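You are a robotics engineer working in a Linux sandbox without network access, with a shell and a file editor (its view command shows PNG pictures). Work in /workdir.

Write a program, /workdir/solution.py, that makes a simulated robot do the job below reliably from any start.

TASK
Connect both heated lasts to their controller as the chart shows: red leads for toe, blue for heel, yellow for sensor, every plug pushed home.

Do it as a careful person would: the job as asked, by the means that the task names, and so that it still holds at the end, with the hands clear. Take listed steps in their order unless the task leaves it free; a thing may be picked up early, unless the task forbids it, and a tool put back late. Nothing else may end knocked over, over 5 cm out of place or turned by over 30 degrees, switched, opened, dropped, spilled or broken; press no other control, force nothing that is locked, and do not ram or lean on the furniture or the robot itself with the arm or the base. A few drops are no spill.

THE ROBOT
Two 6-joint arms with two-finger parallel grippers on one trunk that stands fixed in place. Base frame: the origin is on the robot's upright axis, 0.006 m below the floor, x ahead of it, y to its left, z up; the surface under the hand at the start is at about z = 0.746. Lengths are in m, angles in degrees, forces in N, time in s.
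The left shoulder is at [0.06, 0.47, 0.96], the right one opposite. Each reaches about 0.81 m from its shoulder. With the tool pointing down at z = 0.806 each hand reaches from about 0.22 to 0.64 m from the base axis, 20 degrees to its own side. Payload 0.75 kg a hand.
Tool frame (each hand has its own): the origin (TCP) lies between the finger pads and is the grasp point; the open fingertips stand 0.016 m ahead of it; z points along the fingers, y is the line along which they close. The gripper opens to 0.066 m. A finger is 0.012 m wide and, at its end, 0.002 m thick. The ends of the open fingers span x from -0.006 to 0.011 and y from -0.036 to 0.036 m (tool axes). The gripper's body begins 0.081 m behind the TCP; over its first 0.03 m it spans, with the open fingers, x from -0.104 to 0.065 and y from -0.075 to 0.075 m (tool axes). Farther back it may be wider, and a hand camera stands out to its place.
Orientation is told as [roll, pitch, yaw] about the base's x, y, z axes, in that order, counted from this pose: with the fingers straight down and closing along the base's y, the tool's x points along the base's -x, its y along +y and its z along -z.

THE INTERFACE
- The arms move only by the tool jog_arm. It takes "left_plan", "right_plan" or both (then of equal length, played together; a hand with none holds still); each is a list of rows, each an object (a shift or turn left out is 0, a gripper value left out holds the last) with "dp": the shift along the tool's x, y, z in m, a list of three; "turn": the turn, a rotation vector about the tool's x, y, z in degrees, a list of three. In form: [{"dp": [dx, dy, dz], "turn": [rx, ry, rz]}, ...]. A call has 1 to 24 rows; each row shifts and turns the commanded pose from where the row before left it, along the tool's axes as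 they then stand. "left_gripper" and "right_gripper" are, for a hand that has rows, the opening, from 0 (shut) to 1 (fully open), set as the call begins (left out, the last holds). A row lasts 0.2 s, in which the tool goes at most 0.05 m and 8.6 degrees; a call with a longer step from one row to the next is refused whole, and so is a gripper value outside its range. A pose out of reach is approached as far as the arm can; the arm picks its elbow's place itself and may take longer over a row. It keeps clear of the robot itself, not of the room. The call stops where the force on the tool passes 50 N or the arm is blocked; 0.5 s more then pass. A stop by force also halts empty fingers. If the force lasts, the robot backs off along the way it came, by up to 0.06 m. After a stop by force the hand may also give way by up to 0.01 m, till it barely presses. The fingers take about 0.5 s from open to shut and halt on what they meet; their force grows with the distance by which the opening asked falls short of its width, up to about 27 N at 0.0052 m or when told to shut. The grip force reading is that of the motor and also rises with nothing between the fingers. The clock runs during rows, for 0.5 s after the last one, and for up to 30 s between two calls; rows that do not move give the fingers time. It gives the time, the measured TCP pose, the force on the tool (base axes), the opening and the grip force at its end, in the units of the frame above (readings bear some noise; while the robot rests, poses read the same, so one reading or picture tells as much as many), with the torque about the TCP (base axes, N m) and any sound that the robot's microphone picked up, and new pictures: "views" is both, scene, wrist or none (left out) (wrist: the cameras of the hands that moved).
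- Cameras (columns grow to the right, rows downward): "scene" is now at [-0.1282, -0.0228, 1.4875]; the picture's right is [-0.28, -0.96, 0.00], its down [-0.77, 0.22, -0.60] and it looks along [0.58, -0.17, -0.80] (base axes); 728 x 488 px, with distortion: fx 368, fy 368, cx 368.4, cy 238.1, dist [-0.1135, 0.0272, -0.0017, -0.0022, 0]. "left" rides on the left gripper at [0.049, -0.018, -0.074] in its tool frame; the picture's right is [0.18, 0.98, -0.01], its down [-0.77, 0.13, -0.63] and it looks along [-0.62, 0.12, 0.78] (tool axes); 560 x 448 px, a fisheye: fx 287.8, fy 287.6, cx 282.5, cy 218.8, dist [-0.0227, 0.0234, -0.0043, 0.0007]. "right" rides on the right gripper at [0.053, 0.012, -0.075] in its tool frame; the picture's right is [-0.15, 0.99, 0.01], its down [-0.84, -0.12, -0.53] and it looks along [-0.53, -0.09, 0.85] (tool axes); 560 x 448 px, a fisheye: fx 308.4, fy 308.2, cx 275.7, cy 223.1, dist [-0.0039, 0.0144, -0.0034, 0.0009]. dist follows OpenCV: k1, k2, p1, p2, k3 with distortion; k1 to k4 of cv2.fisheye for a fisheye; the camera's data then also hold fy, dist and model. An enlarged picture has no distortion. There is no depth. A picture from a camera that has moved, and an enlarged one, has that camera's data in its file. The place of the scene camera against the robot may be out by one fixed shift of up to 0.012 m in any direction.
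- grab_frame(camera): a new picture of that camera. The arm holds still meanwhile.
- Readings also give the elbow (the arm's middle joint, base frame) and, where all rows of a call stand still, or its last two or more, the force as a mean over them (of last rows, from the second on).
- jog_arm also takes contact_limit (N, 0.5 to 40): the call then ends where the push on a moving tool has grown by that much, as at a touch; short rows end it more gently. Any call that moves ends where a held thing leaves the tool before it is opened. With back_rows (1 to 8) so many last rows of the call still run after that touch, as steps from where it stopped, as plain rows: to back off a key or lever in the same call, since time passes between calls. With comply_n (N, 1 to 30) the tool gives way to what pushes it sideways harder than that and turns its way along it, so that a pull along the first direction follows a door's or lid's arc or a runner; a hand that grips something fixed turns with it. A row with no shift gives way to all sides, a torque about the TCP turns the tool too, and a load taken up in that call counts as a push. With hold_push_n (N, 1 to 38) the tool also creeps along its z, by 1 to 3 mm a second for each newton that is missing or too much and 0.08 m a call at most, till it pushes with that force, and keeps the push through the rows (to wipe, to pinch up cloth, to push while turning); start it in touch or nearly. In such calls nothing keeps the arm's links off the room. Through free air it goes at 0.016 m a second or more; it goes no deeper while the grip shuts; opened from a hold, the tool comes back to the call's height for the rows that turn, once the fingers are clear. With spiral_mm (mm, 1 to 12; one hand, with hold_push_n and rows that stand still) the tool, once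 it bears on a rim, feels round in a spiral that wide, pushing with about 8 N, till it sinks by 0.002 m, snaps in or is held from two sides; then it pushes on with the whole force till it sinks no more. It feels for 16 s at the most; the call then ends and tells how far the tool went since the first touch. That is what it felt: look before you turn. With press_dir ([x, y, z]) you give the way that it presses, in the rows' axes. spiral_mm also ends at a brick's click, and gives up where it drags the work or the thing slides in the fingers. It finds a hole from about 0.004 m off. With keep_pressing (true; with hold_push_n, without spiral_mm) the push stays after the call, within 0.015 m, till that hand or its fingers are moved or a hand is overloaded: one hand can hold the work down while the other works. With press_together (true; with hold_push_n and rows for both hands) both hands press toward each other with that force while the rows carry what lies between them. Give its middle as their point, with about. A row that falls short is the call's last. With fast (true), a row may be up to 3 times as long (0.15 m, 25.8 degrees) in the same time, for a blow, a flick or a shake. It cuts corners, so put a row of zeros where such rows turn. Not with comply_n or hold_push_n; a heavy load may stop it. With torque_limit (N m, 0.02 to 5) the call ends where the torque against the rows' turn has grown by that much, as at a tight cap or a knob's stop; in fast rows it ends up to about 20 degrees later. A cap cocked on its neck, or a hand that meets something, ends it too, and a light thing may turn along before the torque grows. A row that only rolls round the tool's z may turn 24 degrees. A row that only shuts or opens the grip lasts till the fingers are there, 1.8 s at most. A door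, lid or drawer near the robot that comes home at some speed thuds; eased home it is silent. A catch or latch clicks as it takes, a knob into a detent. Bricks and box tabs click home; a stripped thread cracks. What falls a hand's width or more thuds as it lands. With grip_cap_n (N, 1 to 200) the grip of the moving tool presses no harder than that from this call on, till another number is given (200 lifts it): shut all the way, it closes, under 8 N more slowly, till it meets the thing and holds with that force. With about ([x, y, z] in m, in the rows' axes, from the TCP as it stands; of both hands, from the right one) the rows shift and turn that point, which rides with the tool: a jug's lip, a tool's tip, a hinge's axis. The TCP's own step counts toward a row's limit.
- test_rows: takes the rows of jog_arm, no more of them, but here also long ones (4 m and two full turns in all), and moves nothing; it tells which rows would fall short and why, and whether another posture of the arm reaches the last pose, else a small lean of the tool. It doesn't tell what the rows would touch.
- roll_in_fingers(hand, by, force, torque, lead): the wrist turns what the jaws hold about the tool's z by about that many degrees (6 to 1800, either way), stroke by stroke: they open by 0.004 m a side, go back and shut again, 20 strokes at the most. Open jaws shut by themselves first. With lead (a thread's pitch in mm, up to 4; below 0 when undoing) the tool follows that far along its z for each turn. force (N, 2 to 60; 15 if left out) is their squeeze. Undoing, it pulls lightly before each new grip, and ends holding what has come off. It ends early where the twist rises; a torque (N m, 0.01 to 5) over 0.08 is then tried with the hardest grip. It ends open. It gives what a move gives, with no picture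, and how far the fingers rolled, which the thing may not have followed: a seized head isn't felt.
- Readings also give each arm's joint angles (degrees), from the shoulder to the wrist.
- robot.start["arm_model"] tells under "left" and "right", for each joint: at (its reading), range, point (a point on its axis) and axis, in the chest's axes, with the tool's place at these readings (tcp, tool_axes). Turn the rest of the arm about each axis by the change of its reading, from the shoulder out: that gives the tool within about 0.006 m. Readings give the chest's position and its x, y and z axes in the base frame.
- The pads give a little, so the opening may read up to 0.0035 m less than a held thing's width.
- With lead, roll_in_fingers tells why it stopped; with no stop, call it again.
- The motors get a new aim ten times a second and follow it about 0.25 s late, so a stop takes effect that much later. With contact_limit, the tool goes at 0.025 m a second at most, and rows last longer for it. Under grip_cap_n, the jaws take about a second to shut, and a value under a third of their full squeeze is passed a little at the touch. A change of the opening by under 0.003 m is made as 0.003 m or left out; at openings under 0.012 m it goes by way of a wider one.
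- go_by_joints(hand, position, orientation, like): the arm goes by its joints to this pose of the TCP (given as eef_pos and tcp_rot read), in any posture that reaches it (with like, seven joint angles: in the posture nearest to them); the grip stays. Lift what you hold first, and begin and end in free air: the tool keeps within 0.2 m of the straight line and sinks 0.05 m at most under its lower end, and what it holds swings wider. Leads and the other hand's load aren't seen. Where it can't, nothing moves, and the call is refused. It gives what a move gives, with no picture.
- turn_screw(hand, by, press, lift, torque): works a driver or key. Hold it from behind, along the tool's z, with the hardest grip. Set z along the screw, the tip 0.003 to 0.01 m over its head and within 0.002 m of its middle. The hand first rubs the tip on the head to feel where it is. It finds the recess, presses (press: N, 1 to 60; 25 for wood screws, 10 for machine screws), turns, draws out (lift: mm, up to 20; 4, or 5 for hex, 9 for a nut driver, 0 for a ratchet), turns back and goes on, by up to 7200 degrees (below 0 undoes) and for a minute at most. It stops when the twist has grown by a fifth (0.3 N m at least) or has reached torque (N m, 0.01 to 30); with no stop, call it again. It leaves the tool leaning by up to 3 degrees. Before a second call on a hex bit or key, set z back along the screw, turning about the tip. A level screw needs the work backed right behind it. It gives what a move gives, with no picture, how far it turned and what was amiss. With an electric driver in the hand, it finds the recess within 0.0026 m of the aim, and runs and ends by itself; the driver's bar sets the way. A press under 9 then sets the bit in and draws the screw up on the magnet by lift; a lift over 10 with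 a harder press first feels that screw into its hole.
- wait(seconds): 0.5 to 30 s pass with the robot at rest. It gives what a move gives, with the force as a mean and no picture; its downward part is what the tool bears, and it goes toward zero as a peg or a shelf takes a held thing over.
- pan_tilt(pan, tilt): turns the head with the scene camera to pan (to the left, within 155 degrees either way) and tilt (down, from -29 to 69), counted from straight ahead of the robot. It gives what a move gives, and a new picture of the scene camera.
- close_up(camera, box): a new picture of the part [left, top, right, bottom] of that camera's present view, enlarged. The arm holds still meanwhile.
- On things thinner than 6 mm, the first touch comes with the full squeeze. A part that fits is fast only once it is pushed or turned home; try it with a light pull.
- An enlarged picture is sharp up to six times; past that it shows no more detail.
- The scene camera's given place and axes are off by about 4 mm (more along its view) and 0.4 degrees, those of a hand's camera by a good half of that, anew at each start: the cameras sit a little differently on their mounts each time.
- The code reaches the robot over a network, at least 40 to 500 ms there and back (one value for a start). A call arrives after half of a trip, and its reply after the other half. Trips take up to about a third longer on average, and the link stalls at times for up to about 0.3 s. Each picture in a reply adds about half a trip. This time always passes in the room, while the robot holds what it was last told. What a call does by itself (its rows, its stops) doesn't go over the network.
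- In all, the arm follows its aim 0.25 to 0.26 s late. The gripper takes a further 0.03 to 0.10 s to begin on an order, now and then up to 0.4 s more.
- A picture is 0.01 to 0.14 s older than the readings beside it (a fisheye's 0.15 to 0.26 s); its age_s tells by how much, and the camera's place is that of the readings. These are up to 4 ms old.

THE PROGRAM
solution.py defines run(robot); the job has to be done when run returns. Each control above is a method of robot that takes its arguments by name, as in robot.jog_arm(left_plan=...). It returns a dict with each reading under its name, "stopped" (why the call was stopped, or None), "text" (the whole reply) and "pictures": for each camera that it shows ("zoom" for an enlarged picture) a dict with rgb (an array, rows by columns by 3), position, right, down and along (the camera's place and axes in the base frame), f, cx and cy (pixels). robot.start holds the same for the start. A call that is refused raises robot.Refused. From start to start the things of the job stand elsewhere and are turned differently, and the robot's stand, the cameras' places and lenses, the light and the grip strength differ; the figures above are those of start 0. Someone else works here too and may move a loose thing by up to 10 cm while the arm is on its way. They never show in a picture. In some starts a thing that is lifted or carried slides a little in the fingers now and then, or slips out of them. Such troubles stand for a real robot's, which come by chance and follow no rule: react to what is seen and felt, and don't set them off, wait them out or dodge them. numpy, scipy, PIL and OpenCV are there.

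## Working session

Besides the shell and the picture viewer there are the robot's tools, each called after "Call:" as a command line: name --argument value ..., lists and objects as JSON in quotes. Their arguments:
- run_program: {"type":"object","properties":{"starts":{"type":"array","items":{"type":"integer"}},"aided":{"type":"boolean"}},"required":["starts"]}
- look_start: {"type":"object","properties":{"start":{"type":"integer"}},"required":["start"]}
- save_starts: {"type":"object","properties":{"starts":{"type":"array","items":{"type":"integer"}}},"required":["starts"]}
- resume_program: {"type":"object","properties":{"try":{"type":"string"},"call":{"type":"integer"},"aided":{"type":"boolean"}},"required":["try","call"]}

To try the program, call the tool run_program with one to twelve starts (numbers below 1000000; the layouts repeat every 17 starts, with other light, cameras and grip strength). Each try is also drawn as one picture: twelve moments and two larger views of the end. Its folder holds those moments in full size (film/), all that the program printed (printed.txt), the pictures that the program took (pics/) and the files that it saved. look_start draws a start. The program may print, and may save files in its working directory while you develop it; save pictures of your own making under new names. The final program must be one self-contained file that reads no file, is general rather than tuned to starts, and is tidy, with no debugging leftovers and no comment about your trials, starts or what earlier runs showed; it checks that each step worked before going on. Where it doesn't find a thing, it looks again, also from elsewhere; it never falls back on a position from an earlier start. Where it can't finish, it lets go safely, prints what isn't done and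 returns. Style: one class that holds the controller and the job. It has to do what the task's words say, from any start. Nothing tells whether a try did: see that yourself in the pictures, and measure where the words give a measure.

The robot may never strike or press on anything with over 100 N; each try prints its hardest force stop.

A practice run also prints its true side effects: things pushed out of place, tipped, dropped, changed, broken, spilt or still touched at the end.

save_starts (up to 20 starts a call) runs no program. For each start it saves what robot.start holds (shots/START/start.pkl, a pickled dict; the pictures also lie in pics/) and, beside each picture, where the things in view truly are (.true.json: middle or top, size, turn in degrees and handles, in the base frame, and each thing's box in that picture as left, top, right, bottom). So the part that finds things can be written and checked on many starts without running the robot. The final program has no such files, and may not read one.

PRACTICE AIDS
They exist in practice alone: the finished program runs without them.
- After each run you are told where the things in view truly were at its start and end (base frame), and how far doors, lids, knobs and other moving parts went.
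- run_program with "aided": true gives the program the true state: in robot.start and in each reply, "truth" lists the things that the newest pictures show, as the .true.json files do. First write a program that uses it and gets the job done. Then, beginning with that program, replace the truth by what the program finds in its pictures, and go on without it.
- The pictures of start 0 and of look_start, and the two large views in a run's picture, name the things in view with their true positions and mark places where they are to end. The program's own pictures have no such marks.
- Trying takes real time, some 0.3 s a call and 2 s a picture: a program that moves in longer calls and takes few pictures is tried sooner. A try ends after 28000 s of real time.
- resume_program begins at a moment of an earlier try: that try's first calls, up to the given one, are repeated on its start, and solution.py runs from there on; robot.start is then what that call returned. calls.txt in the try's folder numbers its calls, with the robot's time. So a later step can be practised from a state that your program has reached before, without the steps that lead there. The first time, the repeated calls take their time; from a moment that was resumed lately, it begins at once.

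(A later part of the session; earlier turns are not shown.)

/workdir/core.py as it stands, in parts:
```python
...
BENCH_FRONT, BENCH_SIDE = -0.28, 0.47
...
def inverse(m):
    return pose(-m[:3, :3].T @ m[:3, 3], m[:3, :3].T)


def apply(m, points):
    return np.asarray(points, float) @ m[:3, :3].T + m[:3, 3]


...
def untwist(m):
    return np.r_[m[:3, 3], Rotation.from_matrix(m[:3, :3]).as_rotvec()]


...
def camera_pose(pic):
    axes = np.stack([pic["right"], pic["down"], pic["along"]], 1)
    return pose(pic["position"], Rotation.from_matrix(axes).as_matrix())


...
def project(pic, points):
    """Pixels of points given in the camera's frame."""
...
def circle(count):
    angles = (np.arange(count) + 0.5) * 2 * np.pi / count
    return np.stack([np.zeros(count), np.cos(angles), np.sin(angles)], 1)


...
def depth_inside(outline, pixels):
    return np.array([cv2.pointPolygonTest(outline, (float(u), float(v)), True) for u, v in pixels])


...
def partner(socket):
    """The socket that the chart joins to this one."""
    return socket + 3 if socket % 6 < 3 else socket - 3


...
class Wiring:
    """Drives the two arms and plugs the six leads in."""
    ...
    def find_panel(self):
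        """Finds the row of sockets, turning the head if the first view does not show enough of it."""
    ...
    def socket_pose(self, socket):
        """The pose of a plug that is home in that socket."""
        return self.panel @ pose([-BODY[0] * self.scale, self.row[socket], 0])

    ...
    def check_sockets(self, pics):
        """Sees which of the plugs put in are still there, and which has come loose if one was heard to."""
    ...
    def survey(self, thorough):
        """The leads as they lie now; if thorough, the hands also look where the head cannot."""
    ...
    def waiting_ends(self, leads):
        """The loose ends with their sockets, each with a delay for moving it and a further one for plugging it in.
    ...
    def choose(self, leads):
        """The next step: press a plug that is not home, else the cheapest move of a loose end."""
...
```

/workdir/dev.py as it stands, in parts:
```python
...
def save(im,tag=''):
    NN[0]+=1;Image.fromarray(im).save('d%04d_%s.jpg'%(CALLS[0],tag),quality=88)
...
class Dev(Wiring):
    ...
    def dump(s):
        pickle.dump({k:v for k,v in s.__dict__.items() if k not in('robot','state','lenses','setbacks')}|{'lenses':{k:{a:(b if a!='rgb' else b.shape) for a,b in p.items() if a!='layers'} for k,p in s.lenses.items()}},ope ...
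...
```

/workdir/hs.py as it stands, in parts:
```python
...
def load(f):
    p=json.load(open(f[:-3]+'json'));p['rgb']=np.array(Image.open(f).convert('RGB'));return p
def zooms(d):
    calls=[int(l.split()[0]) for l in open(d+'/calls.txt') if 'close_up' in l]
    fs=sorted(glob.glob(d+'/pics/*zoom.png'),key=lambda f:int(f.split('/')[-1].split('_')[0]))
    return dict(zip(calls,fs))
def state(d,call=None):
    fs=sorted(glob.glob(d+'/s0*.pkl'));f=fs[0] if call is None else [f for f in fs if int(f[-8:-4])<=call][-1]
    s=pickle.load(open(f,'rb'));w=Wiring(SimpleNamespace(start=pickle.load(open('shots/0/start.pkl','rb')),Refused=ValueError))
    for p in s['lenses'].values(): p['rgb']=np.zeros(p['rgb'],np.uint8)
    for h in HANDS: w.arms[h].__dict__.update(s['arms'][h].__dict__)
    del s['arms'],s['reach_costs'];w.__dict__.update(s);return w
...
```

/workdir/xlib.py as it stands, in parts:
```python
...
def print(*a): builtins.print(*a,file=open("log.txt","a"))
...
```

```bash
cd /workdir && cat hs.py; echo ----; cat an15.py; echo ----; cat an18.py; echo ----; cat res.py; echo ---; cat rp2.py; echo ---; cat an44.py | head -50
```

```text
from core import *
import pickle,json,glob,sys,re
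from PIL import Image
def load(f):
    p=json.load(open(f[:-3]+'json'));p['rgb']=np.array(Image.open(f).convert('RGB'));return p
def zooms(d):
    calls=[int(l.split()[0]) for l in open(d+'/calls.txt') if 'close_up' in l]
    fs=sorted(glob.glob(d+'/pics/*zoom.png'),key=lambda f:int(f.split('/')[-1].split('_')[0]))
    return dict(zip(calls,fs))
def state(d,call=None):
    fs=sorted(glob.glob(d+'/s0*.pkl'));f=fs[0] if call is None else [f for f in fs if int(f[-8:-4])<=call][-1]
    s=pickle.load(open(f,'rb'));w=Wiring(SimpleNamespace(start=pickle.load(open('shots/0/start.pkl','rb')),Refused=ValueError))
    for p in s['lenses'].values(): p['rgb']=np.zeros(p['rgb'],np.uint8)
    for h in HANDS: w.arms[h].__dict__.update(s['arms'][h].__dict__)
    del s['arms'],s['reach_costs'];w.__dict__.update(s);return w
def helds(d):
    Z=zooms(d);w=state(d)
    for l in open(d+'/log.txt'):
        t=l.split()
        if 'STEP' in l: h,c,so=t[2],t[3],int(t[4]);g=[float(x) for x in re.search(r'grasp \[(.*?)\]',l).group(1).split()];sh='SHIFT' in l;n=0
        if len(t)>1 and t[1]=='held' and not sh:
            G=grip_pose(np.radians(-g[0]),0,0.0015+0.0002*abs(g[1]),OPENING,w.scale)
            yield SimpleNamespace(w=w,h=h,c=c,so=so,held=inverse(G),f=Z[int(t[0])],call=int(t[0]),n=n,op=float(t[-2]));n+=1
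----
# offline planner replay on recorded surveys
from hs import *
import time
np.set_printoptions(precision=0,suppress=True,linewidth=200)
def mm(T): d=untwist(T);return '%d,%d,%d'%(d[0]*1e3,d[1]*1e3,np.degrees(d[5]))
def replay(d,call):
    w=state(d,call);Z=zooms(d);pics=[load(Z[call+k]) for k in (1,2,3)]
    if not w.rolls: w.rolls={n:0 for n in w.home};w.filled={n:0 for n in w.home}
    w.bench_pictures=lambda:pics
    t=time.time();L=w.survey(False);t1=time.time();st=w.choose(L)
    print(d[-7:],call,len(w.home),[l.colour[0]+''.join('?o'[e.seen] if e.socket is None else '#' for e in l.ends) for l in L],end=' ')
    if st: print(st.kind,st.hand,st.socket,'%.1f'%st.cost,mm(inverse(w.panel)@st.handle),Rotation.from_matrix(st.grasp[:3,:3]@FINGERS_DOWN).as_euler('yxz',degrees=True),'z%.0f'%(st.grasp[2,3]*1e3),mm(inverse(w.panel)@st.place) if hasattr(st,'place') else '',end=' ')
    print('t %.1f %.1f'%(t1-t,time.time()-t1));return w,L,st
if __name__=='__main__':
    d='runs/'+sys.argv[1]
    for c in map(int,sys.argv[2:] or [f[-8:-4] for f in sorted(glob.glob(d+'/s0*.pkl'))]): replay(d,c)
----
# replay all surveys of runs; print those whose summary or chosen step differs from the log
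from hs import *
import sys,time
def replay(d,c,Z):
    w=state(d,c);pics=[load(Z[c+k]) for k in (1,2,3)];w.bench_pictures=lambda:pics
    return w,w.survey(False)
if __name__=='__main__':
  for d in sorted(glob.glob('runs/'+sys.argv[1]+'*')):
    Z=zooms(d);log={int(l.split()[0]):l for l in open(d+'/log.txt') if 'SURVEY' in l}
    for f in sorted(glob.glob(d+'/s0*.pkl')):
        c=int(f[-8:-4])
        if c+3 not in log: continue
        w,L=replay(d,c,Z)
        new=sorted(l.colour[0]+''.join(sorted('?o'[e.seen] if e.socket is None else '#' for e in l.ends)) for l in L)
        old=sorted(x[0]+''.join(sorted(x[1:])) for x in re.findall(r"'(.*?)'",log[c+3]))
        if new!=old or len(new)!=6: print(d[5:],c+3,' '.join(old),'->',' '.join(new),flush=True)
----

RESUME=('047_start338',411);STEPS=[1]
_ph=Dev.push_home
def ph(s,st,axes,futile):
    r=_ph(s,st,axes,futile);h=st.hand
    for f in (11,15,19):
        s.push(h,f*s.panel[:3,0],s.arms[h].held[:3,3],axes)
    s.relax(h);log('after',LAST['off']()*1e3);return r
Dev.push_home=ph
---
import sys,json,glob,pickle,numpy as np,cv2
import core
from core import *
np.set_printoptions(suppress=True,precision=2,linewidth=200)
def load(p):
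    d=json.load(open(p.replace('.png','.json')));d['rgb']=cv2.imread(p)[:,:,::-1].copy();return d
R='runs/049_start349'
st=pickle.load(open('shots/349/start.pkl','rb'))
class W(Wiring):
    def travel(s,h,*a,**k):
        p=s.q[h].pop(0);s.pic=load(p);print(p[-13:]);s.rp=camera_pose(s.pic)@inverse(s.arms[h].mount)
        print('   wanted-tool',untwist(inverse(a[0])@s.tool(h))*[1e3,1e3,1e3,57,57,57], 'err',s.arms[h].errors/ERROR_WIDTHS)
    def read_pose(s,h): return s.rp if hasattr(s,'rp') else super().read_pose(h)
    def picture(s,h): return s.pic
    def withdraw(s,h): pass
w=W(SimpleNamespace(start=st,Refused=KeyError))
pics=[load(p) for p in sorted(glob.glob(R+'/pics/*zoom.png'))[:3]]
marks=[(k,camera_pose(pic)[:3,:3]@rays(pic,px)[0]) for pic in pics for k,px in ring_marks(pic)]
f=fit_panel(np.array(pics[0]['position']),*map(np.array,zip(*marks)),0.782)
w.panel,w.scale=f[:2];w.row=socket_row(w.scale);w.bench=w.panel[2,3]-SOCKET_HEIGHT*w.scale
w.q={h:sorted(glob.glob(R+'/pics/*%s.png'%h))[1:] for h in HANDS}
fr=core.fit_rings
def g(*a,**k):
    r=fr(*a,**k);print('   shares',r[1]);return r
core.fit_rings=g
for h in HANDS: w.calibrate(h)
---
import glob,pickle,re,numpy as np
from core import *
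np.set_printoptions(suppress=True,precision=1,linewidth=200)
n=0
for R in sorted(glob.glob('runs/0[345]*_start*')):
    if R[5:8] not in('034','041','043','046','047','051'): continue
    S=sorted(glob.glob(R+'/s????.pkl'));T=pickle.load(open(S[-1],'rb'))['tried']
    B=re.split(r'\n(?= *\d+ STEP)',open(R+'/log.txt').read())[1:]
    for i,(b,st) in enumerate(zip(B,T)):
        if st.kind not in('direct','shift'): continue
        c=int(b.split()[0]);d=pickle.load(open([s for s in S if int(s[-8:-4])<=c][-1],'rb'));w=Wiring.__new__(Wiring);w.__dict__.update(d)
        if not isinstance(w.filled,dict): w.filled={k:0 for k in w.filled}
        plug=st.handle;out=[]
        for l in b.splitlines():
            if re.match(r' *\d+   plug ',l):
                _,p,r=re.findall(r'\[([^\]]*)\]',l);plug=plug@twist(np.r_[np.array(p.split(),float)/1e3,np.radians(np.array(r.split(),float))])
                dip=np.clip(-np.arcsin(plug[2,0]),0,.4);t=levelled(plug)@pose(axes=turn(1,dip*(dip>.08)))@st.grasp;t=pose(.002*way_up(t))@t
                P=apply(t,hand_points(OPENING));out.append((w.clearance(P[-FINGER_POINTS:])*1e3,w.clearance(P[:-FINGER_POINTS])*1e3,w.posture_cost(st.hand,t,give=.004)))
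        n+=1;out=np.array(out)
        if len(out) and (out[:,0].min()<1 or not np.isfinite(out[:,2]).all()): print(R[5:],c,st.kind,*out,re.findall(r'SETBACK (.{0,50})',b))
print(n)
```

```bash
cd /workdir && mkdir -p cache && cat > mkcache.py <<'E'
# caches (state, leads) for each survey of runs; final runs get a rebuilt state
from hs import *
import os,copy,core
START=pickle.load(open('shots/0/start.pkl','rb'))
def slim(w): return {k:copy.deepcopy(v) for k,v in w.__dict__.items() if k not in('robot','state','lenses','setbacks','bench_pictures')}
def dev(d):
    Z=zooms(d);out=[];fs=sorted(glob.glob(d+'/s0*.pkl'))
    for f,g in zip(fs,fs[1:]+[None]):
        c=int(f[-8:-4])
        if c+3 not in Z: continue
        w=state(d,c);F=[Z[c+k] for k in (1,2,3)];pics=[load(x) for x in F];w.bench_pictures=lambda:pics
        L=w.survey(False);T=pickle.load(open(g,'rb'))['tried'] if g else []
        out.append(dict(call=c,files=F,w=slim(w),leads=L,step=T[len(w.tried)] if len(T)>len(w.tried) else None))
    return out
def fin(d):
    Z=[(c,f) for c,f in zooms(d).items() if json.load(open(f[:-3]+'json'))['position'][2]>1.3]
    w=Wiring(SimpleNamespace(start=START,Refused=KeyError));out=[]
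    for i in range(0,len(Z),3):
        F=[f for _,f in Z[i:i+3]];pics=[load(x) for x in F];w.bench_pictures=lambda:pics
        if i==0: w.turn_head=lambda *a:0;w.find_panel();del w.turn_head;continue
        w.filled={n:0 for n in range(12)};w.home=set();w.check_sockets(pics)
        w.filled={n:o for n,o in w.filled.items() if abs(o)<.004};w.home=set(w.filled);w.rolls={n:0 for n in w.home}
        L=w.survey(False);out.append(dict(call=Z[i][0]-1,files=F,w=slim(w),leads=L,step=None))
    return out
for p in sys.argv[1:]:
    for d in sorted(glob.glob('runs/'+p+'*')):
        o='cache/'+d[5:]+'.pkl'
        if not os.path.exists(o): pickle.dump((dev if glob.glob(d+'/s0*.pkl') else fin)(d),open(o,'wb'))
E
export OMP_NUM_THREADS=1; (time python mkcache.py 061 043 046 034 > /tmp/c1.log 2>&1) 2>/tmp/t1 & (time python mkcache.py 060 047 059 041 049 > /tmp/c2.log 2>&1) 2>/tmp/t2; wait; cat /tmp/c1.log /tmp/c2.log /tmp/t1 | tail; ls cache | wc -l
```

```text
Still running in the background as job /tmp/bash_jobs.1000/190c442b1807 (pid 14964).
```

```bash
cd /workdir && cat > ch.py <<'E'
from hs import *
START=pickle.load(open('shots/0/start.pkl','rb'))
np.set_printoptions(precision=0,suppress=True,linewidth=200)
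def world(r):
    import copy
    w=Wiring(SimpleNamespace(start=START,Refused=KeyError));w.__dict__.update(copy.deepcopy(r['w']));w.reach_costs={};return w
def surveys(*pre):
    for f in sorted(sum((glob.glob('cache/%s*.pkl'%p) for p in pre or ['']),[])):
        S=pickle.load(open(f,'rb'))
        for i,r in enumerate(S): yield f[6:-4],i,r,S
def mm(T): d=untwist(T);return '%d,%d,%d'%(d[0]*1e3,d[1]*1e3,np.degrees(d[5]))
def tell(w,st): return 'none' if st is None else '%s %s %d %.1f at %s %s'%(st.kind,st.hand,st.socket,st.cost,mm(inverse(w.panel)@st.handle),'-> '+mm(inverse(w.panel)@st.place) if hasattr(st,'place') else '')
def topimg(r,point,half=(.13,.19),text=''):
    """colour top view round a point"""
    w=r['w'];v,u=np.mgrid[-half[0]:half[0]:.001,-half[1]:half[1]:.001];P=np.stack([point[0]-v,point[1]-u,0*u+w['bench']+.007],-1);im=0;tot=0
    for f in r['files']:
        p=load(f);px=project(p,apply(inverse(camera_pose(p)),P)).astype(np.float32);wt=np.clip(np.minimum(px,np.float32(p['rgb'].shape[1::-1])-1-px).min(-1),0,60)[...,None]**4
        im=im+wt*cv2.remap(p['rgb'],px,None,cv2.INTER_LINEAR);tot=tot+wt
    im=np.ascontiguousarray((im/np.maximum(tot,1e-6)).astype(np.uint8));cv2.putText(im,text,(2,im.shape[0]-5),0,.45,(0,110,0),1);return im
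def sheet(ims,out,cols=4):
    while len(ims)%cols: ims.append(ims[0]*0)
    Image.fromarray(np.vstack([np.hstack(ims[i:i+cols]) for i in range(0,len(ims),cols)])).save(out)
E
cat > an50.py <<'E'
from ch import *
def crossings(a,b):
    a,b=a[:,:2]@[1,1j],b[:,:2]@[1,1j]
    def parts(p,q): return np.diff(((q-p[:-1,None])*np.diff(p).conj()[:,None]).imag>0,axis=1)
    return np.flatnonzero((parts(a,b)&parts(b,a).T).any(1))
ims=[];n=0
for name,i,r,S in surveys():
    w=world(r);st=r['step']
    if st is None or st.kind not in('direct','shift','drag'): continue
    n+=1
    for _,_,lead,end,so in w.waiting_ends(r['leads']):
        if so!=st.socket: continue
        course=np.r_[[apply(end.plug,[.008,0,0])],lead.course[::1 if end is lead.ends[0] else -1]]
        if st.kind=='drag': course=course[np.argmin(np.linalg.norm(course-st.handle[:3,3],axis=1)):]
        for o in r['leads']:
            k=sum(e.socket is not None for e in o.ends)
            if o is lead or k<2: continue
            c=crossings(course,o.course);way=np.array([course[0],apply(w.socket_pose(so),[-.02,0,0])])
            if len(c) and len(crossings(o.course,way)):
                print(name,i,tell(w,st),lead.colour,[e.socket for e in lead.ends],'x',o.colour,[e.socket for e in o.ends],c,len(crossings(o.course,way)))
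                p=apply(w.panel,[-.1,w.row[so],0]);ims+=[topimg(r,p,text=f'{name} {i} {st.kind} {so}'),topimg(S[i+1],p)]
print(n)
for k in range(0,len(ims),20): sheet(ims[k:k+20],f'/tmp/h{k//20}.png')
E
ls cache | wc -l
```

```text
63
```

```bash
cd /workdir && cat /tmp/bash_jobs.1000/190c442b1807/stdout | tail -8; python an50.py
```

```text
real	15m40.591s
user	15m15.332s
sys	0m9.437s
108
034_start241 7 direct left 2 1.1 at -139,411,90  yellow [None, None] x red [0, 3] [38 59] 1
034_start243 2 direct right 9 2.5 at -53,-383,-76  red [None, None] x yellow [8, 11] [14 63] 1
034_start243 12 direct left 1 2.4 at -250,442,132  blue [None, None] x red [0, 3] [55] 1
034_start243 15 direct left 2 3.1 at -134,233,99  yellow [5, None] x red [0, 3] [1 8] 1
034_start245 3 shift left 2 2.9 at -85,325,103 -> -124,285,74 yellow [None, None] x blue [1, 4] [14 61] 1
034_start248 2 direct right 7 0.2 at -159,-62,117  blue [None, None] x red [9, 6] [12 27] 1
034_start250 3 direct left 4 0.3 at -130,42,-98  blue [None, None] x yellow [2, 5] [ 6 25] 1
034_start250 9 direct right 9 1.3 at -148,-398,-106  red [None, None] x yellow [8, 11] [36 48] 1
034_start253 5 direct right 4 1.3 at -179,51,-119  blue [None, None] x yellow [2, 5] [22] 1
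034_start258 7 direct left 2 1.0 at -136,405,90  yellow [None, None] x red [0, 3] [36 57] 1
034_start259 18 direct right 10 1.6 at -227,-365,-122  blue [None, None] x yellow [8, 11] [38 52] 1
034_start259 19 shift right 7 6.0 at -47,1,60 -> -159,-38,66 blue [None, 10] x red [9, 6] [ 1 43] 1
034_start260 2 direct right 9 2.9 at -52,-383,-77  red [None, None] x yellow [8, 11] [14 63] 1
034_start260 11 direct left 3 1.0 at -118,3,-92  red [None, None] x blue [1, 4] [35 58] 1
034_start260 11 direct left 3 1.0 at -118,3,-92  red [None, None] x yellow [2, 5] [17 39] 1
041_start272 9 direct right 9 1.2 at -104,-311,-91  red [6, None] x blue [10, 7] [19 47] 1
041_start274 10 direct left 3 1.6 at -128,27,-96  red [None, 0] x blue [1, 4] [16 31] 1
041_start274 10 direct left 3 1.6 at -128,27,-96  red [None, 0] x yellow [2, 5] [ 8 27] 1
041_start275 10 direct left 2 1.1 at -137,407,91  yellow [None, None] x red [0, 3] [35 58] 1
041_start277 9 direct left 3 0.8 at -114,32,-95  red [None, None] x blue [1, 4] [12 37] 1
041_start277 9 direct left 3 0.8 at -114,32,-95  red [None, None] x yellow [2, 5] [10 32] 1
041_start277 16 direct right 9 1.0 at -238,-371,-110  red [None, None] x blue [10, 7] [57 72] 1
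041_start277 21 direct right 7 0.6 at -88,-70,2  blue [None, 10] x red [9, 6] [25 40] 1
041_start277 22 direct right 7 1.5 at -103,-74,5  blue [None, 10] x red [9, 6] [27 38] 1
041_start282 6 direct right 9 0.3 at -113,-303,-86  red [None, None] x blue [10, 7] [10 23] 1
041_start283 7 direct right 8 0.1 at -136,-7,110  yellow [None, None] x blue [10, 7] [16 27] 1
041_start283 12 direct right 9 1.3 at -228,-273,-117  red [None, 6] x blue [10, 7] [44 47] 1
041_start286 5 direct left 2 0.3 at -125,470,94  yellow [None, None] x blue [1, 4] [54] 1
041_start286 14 shift right 9 2.9 at -238,-264,-144 -> -200,-144,176 red [None, None] x blue [10, 7] [29] 1
041_start286 14 shift right 9 2.9 at -238,-264,-144 -> -200,-144,176 red [None, None] x yellow [8, 11] [29] 1
043_start292 7 direct left 2 1.1 at -136,406,90  yellow [None, None] x red [0, 3] [36 58] 1
043_start294 5 direct right 8 0.2 at -156,-24,103  yellow [11, None] x red [9, 6] [18 31] 1
043_start294 10 direct left 3 0.8 at -113,24,-90  red [None, None] x blue [1, 4] [13 33] 1
043_start294 13 shift left 2 5.5 at -64,285,61 -> -124,325,82 yellow [None, None] x blue [1, 4] [ 5 25] 1
043_start294 16 direct left 2 1.1 at -129,312,97  yellow [5, None] x red [0, 3] [11 34] 1
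043_start294 16 direct left 2 1.1 at -129,312,97  yellow [5, None] x blue [1, 4] [18 57] 1
043_start295 9 direct left 2 0.3 at -127,334,81  yellow [None, None] x blue [1, 4] [21 47] 1
043_start295 15 direct right 7 0.7 at -160,45,78  blue [None, None] x red [9, 6] [39 55] 1
043_start295 16 shift right 10 7.2 at -74,-309,-81 -> -160,-189,-166 blue [None, 7] x yellow [8, 11] [ 0 28] 1
043_start295 17 shift right 10 2.8 at -133,-172,135 -> -200,-132,163 blue [None, 7] x yellow [8, 11] [ 0 16] 1
043_start295 18 direct right 10 0.6 at -148,-144,81  blue [None, 7] x red [9, 6] [56] 2
043_start301 9 direct right 9 1.3 at -148,-401,-104  red [None, None] x yellow [8, 11] [37 49] 1
043_start303 6 direct left 2 0.3 at -121,476,91  yellow [None, None] x blue [1, 4] [56] 1
043_start309 8 direct left 2 1.3 at -146,419,96  yellow [None, None] x red [0, 3] [39 60] 1
043_start311 8 direct left 3 0.8 at -112,35,-89  red [None, None] x blue [1, 4] [12 31] 1
043_start311 11 direct right 8 0.2 at -131,-5,95  yellow [None, None] x red [9, 6] [25 40] 1
043_start311 14 shift left 2 6.8 at -78,309,74 -> -200,229,-179 yellow [None, 5] x red [0, 3] [ 0 32] 1
043_start311 14 shift left 2 6.8 at -78,309,74 -> -200,229,-179 yellow [None, 5] x blue [1, 4] [13 55] 1
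043_start313 5 direct left 2 0.3 at -87,388,81  yellow [None, None] x blue [1, 4] [41 56] 1
046_start306 9 direct right 9 0.9 at -111,-307,-89  red [None, 6] x blue [10, 7] [24 46] 1
046_start307 10 direct left 2 2.3 at -221,336,129  yellow [None, None] x red [0, 3] [33 47] 1
046_start308 11 direct left 3 2.7 at -115,34,-90  red [0, None] x blue [1, 4] [13 28] 1
046_start308 11 direct left 3 2.7 at -115,34,-90  red [0, None] x yellow [2, 5] [ 4 25] 1
046_start318 7 direct left 4 0.5 at -156,33,-42  blue [None, None] x yellow [2, 5] [44 53] 1
046_start318 9 direct right 9 1.3 at -146,-400,-104  red [None, None] x yellow [8, 11] [38 51] 1
046_start320 6 direct left 2 0.3 at -111,433,87  yellow [None, None] x blue [1, 4] [50 68] 1
047_start324 14 shift left 2 4.0 at -59,350,144 -> -159,230,171 yellow [None, None] x red [0, 3] [64] 1
047_start324 14 shift left 2 4.0 at -59,350,144 -> -159,230,171 yellow [None, None] x blue [1, 4] [75] 1
047_start324 15 direct left 2 0.9 at -163,242,-164  yellow [None, None] x red [0, 3] [7] 1
047_start324 15 direct left 2 0.9 at -163,242,-164  yellow [None, None] x blue [1, 4] [22] 1
047_start325 10 direct left 3 1.5 at -158,28,-110  red [None, 0] x blue [1, 4] [19 41] 1
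047_start325 10 direct left 3 1.5 at -158,28,-110  red [None, 0] x yellow [2, 5] [12 28] 1
047_start326 7 direct left 2 1.1 at -136,405,91  yellow [None, None] x red [0, 3] [35 58] 1
047_start328 11 direct left 1 2.4 at -202,310,128  blue [None, 4] x red [0, 3] [24 33] 1
047_start329 5 direct right 7 0.3 at -155,-25,101  blue [None, 10] x red [9, 6] [14 24] 1
047_start330 6 shift left 2 3.4 at -64,342,122 -> -125,302,85 yellow [None, None] x blue [1, 4] [68] 1
047_start330 9 direct left 2 1.3 at -127,305,117  yellow [None, None] x blue [1, 4] [17 51] 1
047_start330 12 shift right 9 2.4 at -104,-272,-96 -> -125,-272,-86 red [None, 6] x blue [10, 7] [ 4 17] 1
047_start333 5 direct right 9 0.6 at -89,-314,-70  red [None, None] x blue [10, 7] [12 22] 1
047_start335 10 direct right 9 1.2 at -147,-401,-103  red [None, None] x yellow [8, 11] [37 48] 1
047_start337 6 direct left 2 0.3 at -122,473,92  yellow [None, None] x blue [1, 4] [54] 1
047_start338 7 direct right 4 1.4 at -170,42,-164  blue [None, None] x yellow [2, 5] [11 47] 1
059_start352 7 direct right 9 1.3 at -148,-397,-106  red [None, None] x yellow [8, 11] [37 49] 1
059_start352 9 direct left 2 0.3 at -88,437,75  yellow [None, None] x blue [1, 4] [56] 1
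059_start354 6 direct left 2 0.3 at -123,473,94  yellow [None, None] x blue [1, 4] [54] 1
059_start357 5 direct right 9 0.9 at -121,-423,-108  red [None, None] x blue [10, 7] [50 62] 1
059_start357 11 direct left 2 2.7 at -176,304,109  yellow [None, 5] x blue [1, 4] [30 48] 1
059_start358 11 direct left 2 2.2 at -161,300,109  yellow [None, 5] x red [0, 3] [16 28] 1
059_start359 10 direct left 3 1.5 at -170,32,-116  red [None, 0] x blue [1, 4] [21 47] 1
059_start359 10 direct left 3 1.5 at -170,32,-116  red [None, 0] x yellow [2, 5] [14 30] 1
059_start360 7 direct left 2 1.1 at -137,410,90  yellow [None, None] x red [0, 3] [37 59] 1
059_start360 8 direct left 5 1.4 at -87,-27,-86  yellow [None, 2] x red [9, 6] [0] 1
059_start362 3 direct right 9 2.9 at -52,-384,-78  red [None, None] x yellow [8, 11] [15 64] 1
059_start362 13 direct left 2 2.0 at -73,306,64  yellow [None, 5] x blue [1, 4] [14 54] 1
059_start363 9 direct right 7 0.3 at -168,-1,116  blue [None, None] x red [9, 6] [20 38] 1
059_start363 10 direct right 10 4.8 at -60,-333,-49  blue [None, 7] x yellow [8, 11] [12 17 21 28] 1
059_start363 11 direct left 3 0.2 at -155,95,-142  red [None, None] x yellow [2, 5] [ 2 24] 1
1125
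```

```bash
cd /workdir && cat > an51.py <<'E'
from ch import *
ims=[];n=0
for name,i,r,S in surveys():
    w=world(r);st=r['step']
    for _,_,lead,end,so in w.waiting_ends(r['leads']):
        course=lead.course[::1 if end is lead.ends[0] else -1]
        for o in r['leads']:
            ss=[e.socket for e in o.ends]
            if None in ss or min(ss)<so<max(ss): continue
            poly=np.float32(np.r_[[o.ends[0].plug[:2,3]],o.course[:,:2],[o.ends[1].plug[:2,3]]]*1e3)
            d=depth_inside(poly,np.r_[[end.plug[:2,3]],course[:,:2]]*1e3)
            if d[0]>-8 and d.min()<-3:
                moved=i+1<len(S) and not any(e.socket is None and np.linalg.norm((e.plug-end.plug)[:3,3])<.01 for l in S[i+1]['leads'] for e in l.ends)
                if (st and st.socket==so) or (st is None and moved):
                    print(name,i,tell(w,st),lead.colour,[e.socket for e in lead.ends],so,'x',ss,round(d[0]),round(d.min()))
                    p=apply(w.panel,[-.1,w.row[so],0]);ims+=[topimg(r,p,text=f'{name} {i} {st and st.kind} {so}'),topimg(S[i+1],p),topimg(S[-1],p)]
ims=[cv2.resize(x,None,fx=.7,fy=.7,interpolation=cv2.INTER_AREA) for x in ims]
for k in range(0,len(ims),48): sheet(ims[k:k+48],f'/tmp/h{k//48}.png',6)
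E
python an51.py
```

```text
034_start241 8 drag left 5 7.1 at -88,73,-64 -> -159,113,-58 yellow [None, 2] 5 x [9, 6] 3 -242
034_start244 8 drag right 6 6.8 at -128,15,68 -> -159,-24,54 red [None, 9] 6 x [2, 5] -7 -239
034_start258 8 drag left 5 7.1 at -85,72,-63 -> -160,112,-58 yellow [2, None] 5 x [9, 6] 3 -240
041_start277 17 direct right 6 8.0 at -49,-68,26  red [None, 9] 6 x [10, 7] 0 -47
043_start292 8 drag left 5 7.1 at -83,69,-57 -> -160,109,-56 yellow [2, None] 5 x [9, 6] 4 -241
046_start307 11 lift left 5 11.8 at -14,219,0  yellow [2, None] 5 x [0, 3] 8 -6
046_start312 11 drag right 5 7.1 at -95,-17,-57 -> -200,22,-28 yellow [2, None] 5 x [9, 6] 16 -239
047_start324 16 shift left 5 5.9 at -18,140,-106 -> -199,60,-74 yellow [2, None] 5 x [0, 3] 5 -7
047_start324 16 shift left 5 5.9 at -18,140,-106 -> -199,60,-74 yellow [2, None] 5 x [1, 4] 5 -33
047_start324 17 shift left 5 6.4 at -15,139,-103 -> -199,59,-74 yellow [2, None] 5 x [0, 3] 2 -10
047_start324 17 shift left 5 6.4 at -15,139,-103 -> -199,59,-74 yellow [2, None] 5 x [1, 4] 2 -33
047_start324 18 lift left 5 11.7 at -14,219,0  yellow [None, 2] 5 x [0, 3] 1 -9
047_start324 18 lift left 5 11.7 at -14,219,0  yellow [None, 2] 5 x [1, 4] 1 -32
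047_start326 8 drag left 5 7.1 at -89,71,-65 -> -159,111,-59 yellow [None, 2] 5 x [9, 6] 4 -243
047_start333 6 drag right 6 6.8 at -91,-10,83 -> -160,-130,67 red [9, None] 6 x [2, 5] 0 -238
049_start346 28 none blue [None, None] 10 x [9, 6] 23 -137
049_start346 30 none blue [None, None] 10 x [9, 6] 19 -132
049_start346 31 none blue [None, None] 10 x [9, 6] 12 -144
049_start346 32 none blue [None, 7] 10 x [9, 6] 12 -48
049_start346 35 none blue [7, None] 10 x [9, 6] 23 -34
049_start346 36 none blue [7, None] 10 x [9, 6] 15 -34
049_start346 47 none blue [None, 7] 10 x [9, 6] -7 -70
059_start360 8 direct left 5 1.4 at -87,-27,-86  yellow [None, 2] 5 x [9, 6] -6 -244
060_start369 7 none yellow [None, 2] 5 x [1, 4] -6 -76
060_start371 6 none yellow [None, None] 5 x [1, 4] 18 -202
061_start377 10 none yellow [None, 2] 5 x [9, 6] 13 -241
061_start386 7 none yellow [None, None] 5 x [1, 4] -4 -155
```

```bash
cd /workdir && cat > an52.py <<'E'
from ch import *
for pre,idx in (('061_start377',range(8,14)),('061_start386',range(0,11))):
    for name,i,r,S in surveys(pre):
        if i in idx:
            w=world(r);print(name,i,r['call'],sorted(w.home),tell(w,w.choose(r['leads'])))
            if '386' in name and i in(0,8,9):
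                for l in r['leads']:
                    c=apply(inverse(w.panel),l.course);print('     ',l.colour,[mm(inverse(w.panel)@e.plug) for e in l.ends],'min x %.0f'%(c[:,0].min()*1e3),(c[:,0]<BENCH_FRONT).sum())
print()
for name,i,r,S in surveys('059','060','061'):
    w=world(r)
    for l in r['leads']:
        c=apply(inverse(w.panel),l.course);P=np.array([(inverse(w.panel)@e.plug)[:3,3] for e in l.ends])
        if i==0 and all(e.socket is None for e in l.ends) and (min(c[:,0].min(),P[:,0].min())<BENCH_FRONT+.025 or P[:,1].min()<-BENCH_SIDE): print(name,int(name[-3:])%17,l.colour,P[:,:2].ravel()*1e3,'min x %.0f'%(c[:,0].min()*1e3),(c[:,0]<BENCH_FRONT).sum())
E
python an52.py
```

```text
061_start377 8 265 [0, 3, 6, 7, 8, 9, 10] direct right 11 1.2 at -203,-353,-119 
061_start377 9 295 [0, 3, 6, 7, 8, 9, 10, 11] direct left 2 1.4 at -150,422,95 
061_start377 10 327 [0, 2, 3, 6, 7, 8, 9, 10, 11] shift right 5 5.4 at -75,-40,-83 -> -125,0,-93
061_start377 11 346 [0, 2, 3, 6, 7, 8, 9, 10, 11] direct left 5 2.2 at -117,-49,-120 
061_start377 12 368 [0, 2, 3, 6, 7, 8, 9, 10, 11] shift right 5 3.6 at -106,15,156 -> -159,95,172
061_start377 13 387 [0, 2, 3, 6, 7, 8, 9, 10, 11] direct left 5 2.8 at -132,64,160 
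061_start386 0 38 [] shift right 8 3.1 at -69,-102,124 -> -200,-62,130
      red ['-239,333,56', '-238,35,-33'] min x -328 57
      red ['-148,-400,-104', '-109,-57,90'] min x -140 0
      blue ['-182,-337,-95', '-143,8,75'] min x -182 0
      blue ['-136,49,-85', '-28,371,61'] min x -138 0
      yellow ['-72,-423,-109', '-69,-102,124'] min x -62 0
      yellow ['-90,433,74', '-64,96,-92'] min x -117 0
061_start386 1 55 [] direct left 1 2.5 at -28,371,61 
061_start386 2 82 [1] direct right 11 0.4 at -77,-378,-74 
061_start386 3 125 [1, 11] direct right 8 0.2 at -186,-50,109 
061_start386 4 155 [1, 8, 11] shift left 5 4.0 at -63,96,-92 -> -124,96,-93
061_start386 5 174 [1, 8, 11] shift left 4 3.3 at -134,39,-57 -> -159,79,-92
061_start386 6 193 [1, 8, 11] direct left 4 0.4 at -165,74,-67 
061_start386 7 222 [1, 4, 8, 11] direct left 2 0.3 at -90,432,75 
061_start386 8 250 [1, 2, 4, 8, 11] shift right 5 4.0 at -117,0,-79 -> -159,80,-90
      red ['-238,35,-34', '-239,333,56'] min x -328 57
      red ['-109,-57,90', '-148,-400,-104'] min x -140 0
      blue ['-13,262,0', '-13,69,0'] min x -126 0
      blue ['-144,8,75', '-182,-337,-95'] min x -183 0
      yellow ['-13,-115,0', '-13,-309,0'] min x -133 0
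      yellow ['-117,0,-79', '-13,216,0'] min x -175 0
061_start386 9 268 [1, 2, 4, 8, 11] shift right 5 5.2 at -216,18,-113 -> -159,98,-87
      red ['-238,36,-34', '-239,333,56'] min x -328 57
      red ['-109,-57,90', '-148,-399,-105'] min x -140 0
      blue ['-13,262,0', '-13,69,0'] min x -125 0
      blue ['-144,7,74', '-182,-337,-95'] min x -183 0
      yellow ['-13,-115,0', '-13,-309,0'] min x -132 0
      yellow ['-216,18,-113', '-13,216,0'] min x -204 0
061_start386 10 283 [1, 2, 4, 8, 11] direct left 5 1.2 at -230,25,-123 

059_start352 12 red [-235.   37. -241.  334.] min x -330 57
059_start353 13 red [-256.   59. -228.  345.] min x -238 0
059_start354 14 red [-255.  -30. -245. -349.] min x -241 0
059_start355 15 red [-211.   71. -325.  372.] min x -336 52
059_start355 15 yellow [-238.  -49. -182. -357.] min x -280 0
059_start356 16 yellow [-213.  357. -198.   83.] min x -310 29
059_start357 0 yellow [-196. -414. -250. -105.] min x -290 22
059_start358 1 red [-211.    9. -142.  310.] min x -256 0
059_start358 1 blue [-259.  351. -189.   11.] min x -257 0
059_start358 1 yellow [-191. -109. -179. -423.] min x -262 0
059_start359 2 red [-224.  398. -257.   74.] min x -245 0
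059_start359 2 yellow [-194.  -55. -282. -385.] min x -270 0
059_start360 3 blue [-216.   56. -277.  398.] min x -274 0
059_start361 4 red [-221.  387. -236.   62.] min x -299 32
060_start364 7 red [-197.  340. -269.    9.] min x -261 0
060_start367 10 yellow [-216. -413. -213.  -87.] min x -274 0
060_start368 11 red [-265. -408. -241.  -71.] min x -252 0
060_start368 11 red [-265.   39. -217.  348.] min x -244 0
060_start369 12 red [-235.   39. -244.  328.] min x -336 60
060_start372 15 red [-214.   65. -310.  376.] min x -323 52
060_start372 15 yellow [-237.  -47. -181. -367.] min x -274 0
060_start373 16 yellow [-216.  368. -203.   75.] min x -301 26
060_start374 0 yellow [-247. -113. -192. -422.] min x -288 21
060_start375 1 red [-210.   11. -141.  308.] min x -255 0
060_start375 1 blue [-190.   12. -258.  351.] min x -256 0
060_start375 1 yellow [-180. -421. -191. -110.] min x -266 0
061_start376 2 red [-262.   71. -212.  409.] min x -249 0
061_start376 2 blue [-215.   35. -261.  378.] min x -256 0
061_start376 2 yellow [-199.  -55. -285. -391.] min x -276 0
061_start377 3 red [ -24. -133.  -16. -472.] min x -54 0
061_start378 4 red [-202.  371. -228.   70.] min x -307 36
061_start381 7 red [-196.  341. -259.    5.] min x -253 0
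061_start384 10 yellow [-216. -416. -225.  -77.] min x -263 0
061_start385 11 red [-258.   30. -210.  355.] min x -241 0
061_start385 11 red [-238.  -70. -260. -413.] min x -251 0
061_start386 12 red [-240.  333. -239.   36.] min x -328 57
061_start387 13 red [-256.   59. -229.  349.] min x -238 0
061_start387 13 blue [ -80. -131.  -86. -473.] min x -125 0
```

```bash
cd /workdir && cat > an53.py <<'E'
from ch import *
D=[]
for name,i,r,S in surveys():
    if i+1==len(S): continue
    w=r['w'];P=inverse(w['panel']);n=S[i+1]
    new=set(n['w']['filled'])-set(w['filled'])
    if len(new)!=1: continue
    so=new.pop()
    if partner(so) in w['filled']: continue
    W=world(r);c=[(l,e) for _,_,l,e,s in W.waiting_ends(r['leads']) if s==so]
    a=[e for l in n['leads'] if any(x.socket==so for x in l.ends) for e in l.ends if e.socket is None and e.seen]
    if len(c)!=1 or len(a)!=1: continue
    l,e=c[0];o=[x for x in l.ends if x is not e][0]
    if not o.seen: continue
    kinds=[x['step'].kind for x in S[i+1:] if x['step'] and x['step'].socket==partner(so)]
    z=lambda T:complex(*(P@T)[:2,3]);h=lambda T:complex(*(P@T)[:2,0])
    D.append(dict(name=name,i=i,so=so,p=z(e.plug),o=z(o.plug),oh=h(o.plug),s=complex(-.04,w['row'][so]),a=z(a[0].plug),kinds=kinds,filled=set(w['filled']),mid=complex(*apply(P,l.course[len(l.course)//2])[:2])))
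pickle.dump(D,open('/tmp/D.pkl','wb'));print(len(D))
im=np.full((2*420,1300,3),255,np.uint8)
for d in D:
    k=int(3<=d['so']<9);px=lambda z:(int(650-z.imag*1100),int(30+420*k-z.real*1100))
    col=(0,0,0) if not d['kinds'] else (255,0,0) if set(d['kinds'])&{'drag','lift'} else (0,0,255) if 'shift' in d['kinds'] else (0,170,0)
    cv2.line(im,px(d['o']),px(d['a']),col,1,cv2.LINE_AA);cv2.circle(im,px(d['a']),2,col,-1);cv2.circle(im,px(d['s']+.04),6,(0,0,0),1)
Image.fromarray(im).save('/tmp/a.png')
for k in (0,1):
    E=[d for d in D if int(3<=d['so']<9)==k and d['kinds']]
    print(k,len(E),'shift',sum('shift' in d['kinds'] for d in E),'drag/lift',sum(bool(set(d['kinds'])&{'drag','lift'}) for d in E))
E
python an53.py
```

```text
604
0 261 shift 31 drag/lift 16
1 143 shift 18 drag/lift 11
```

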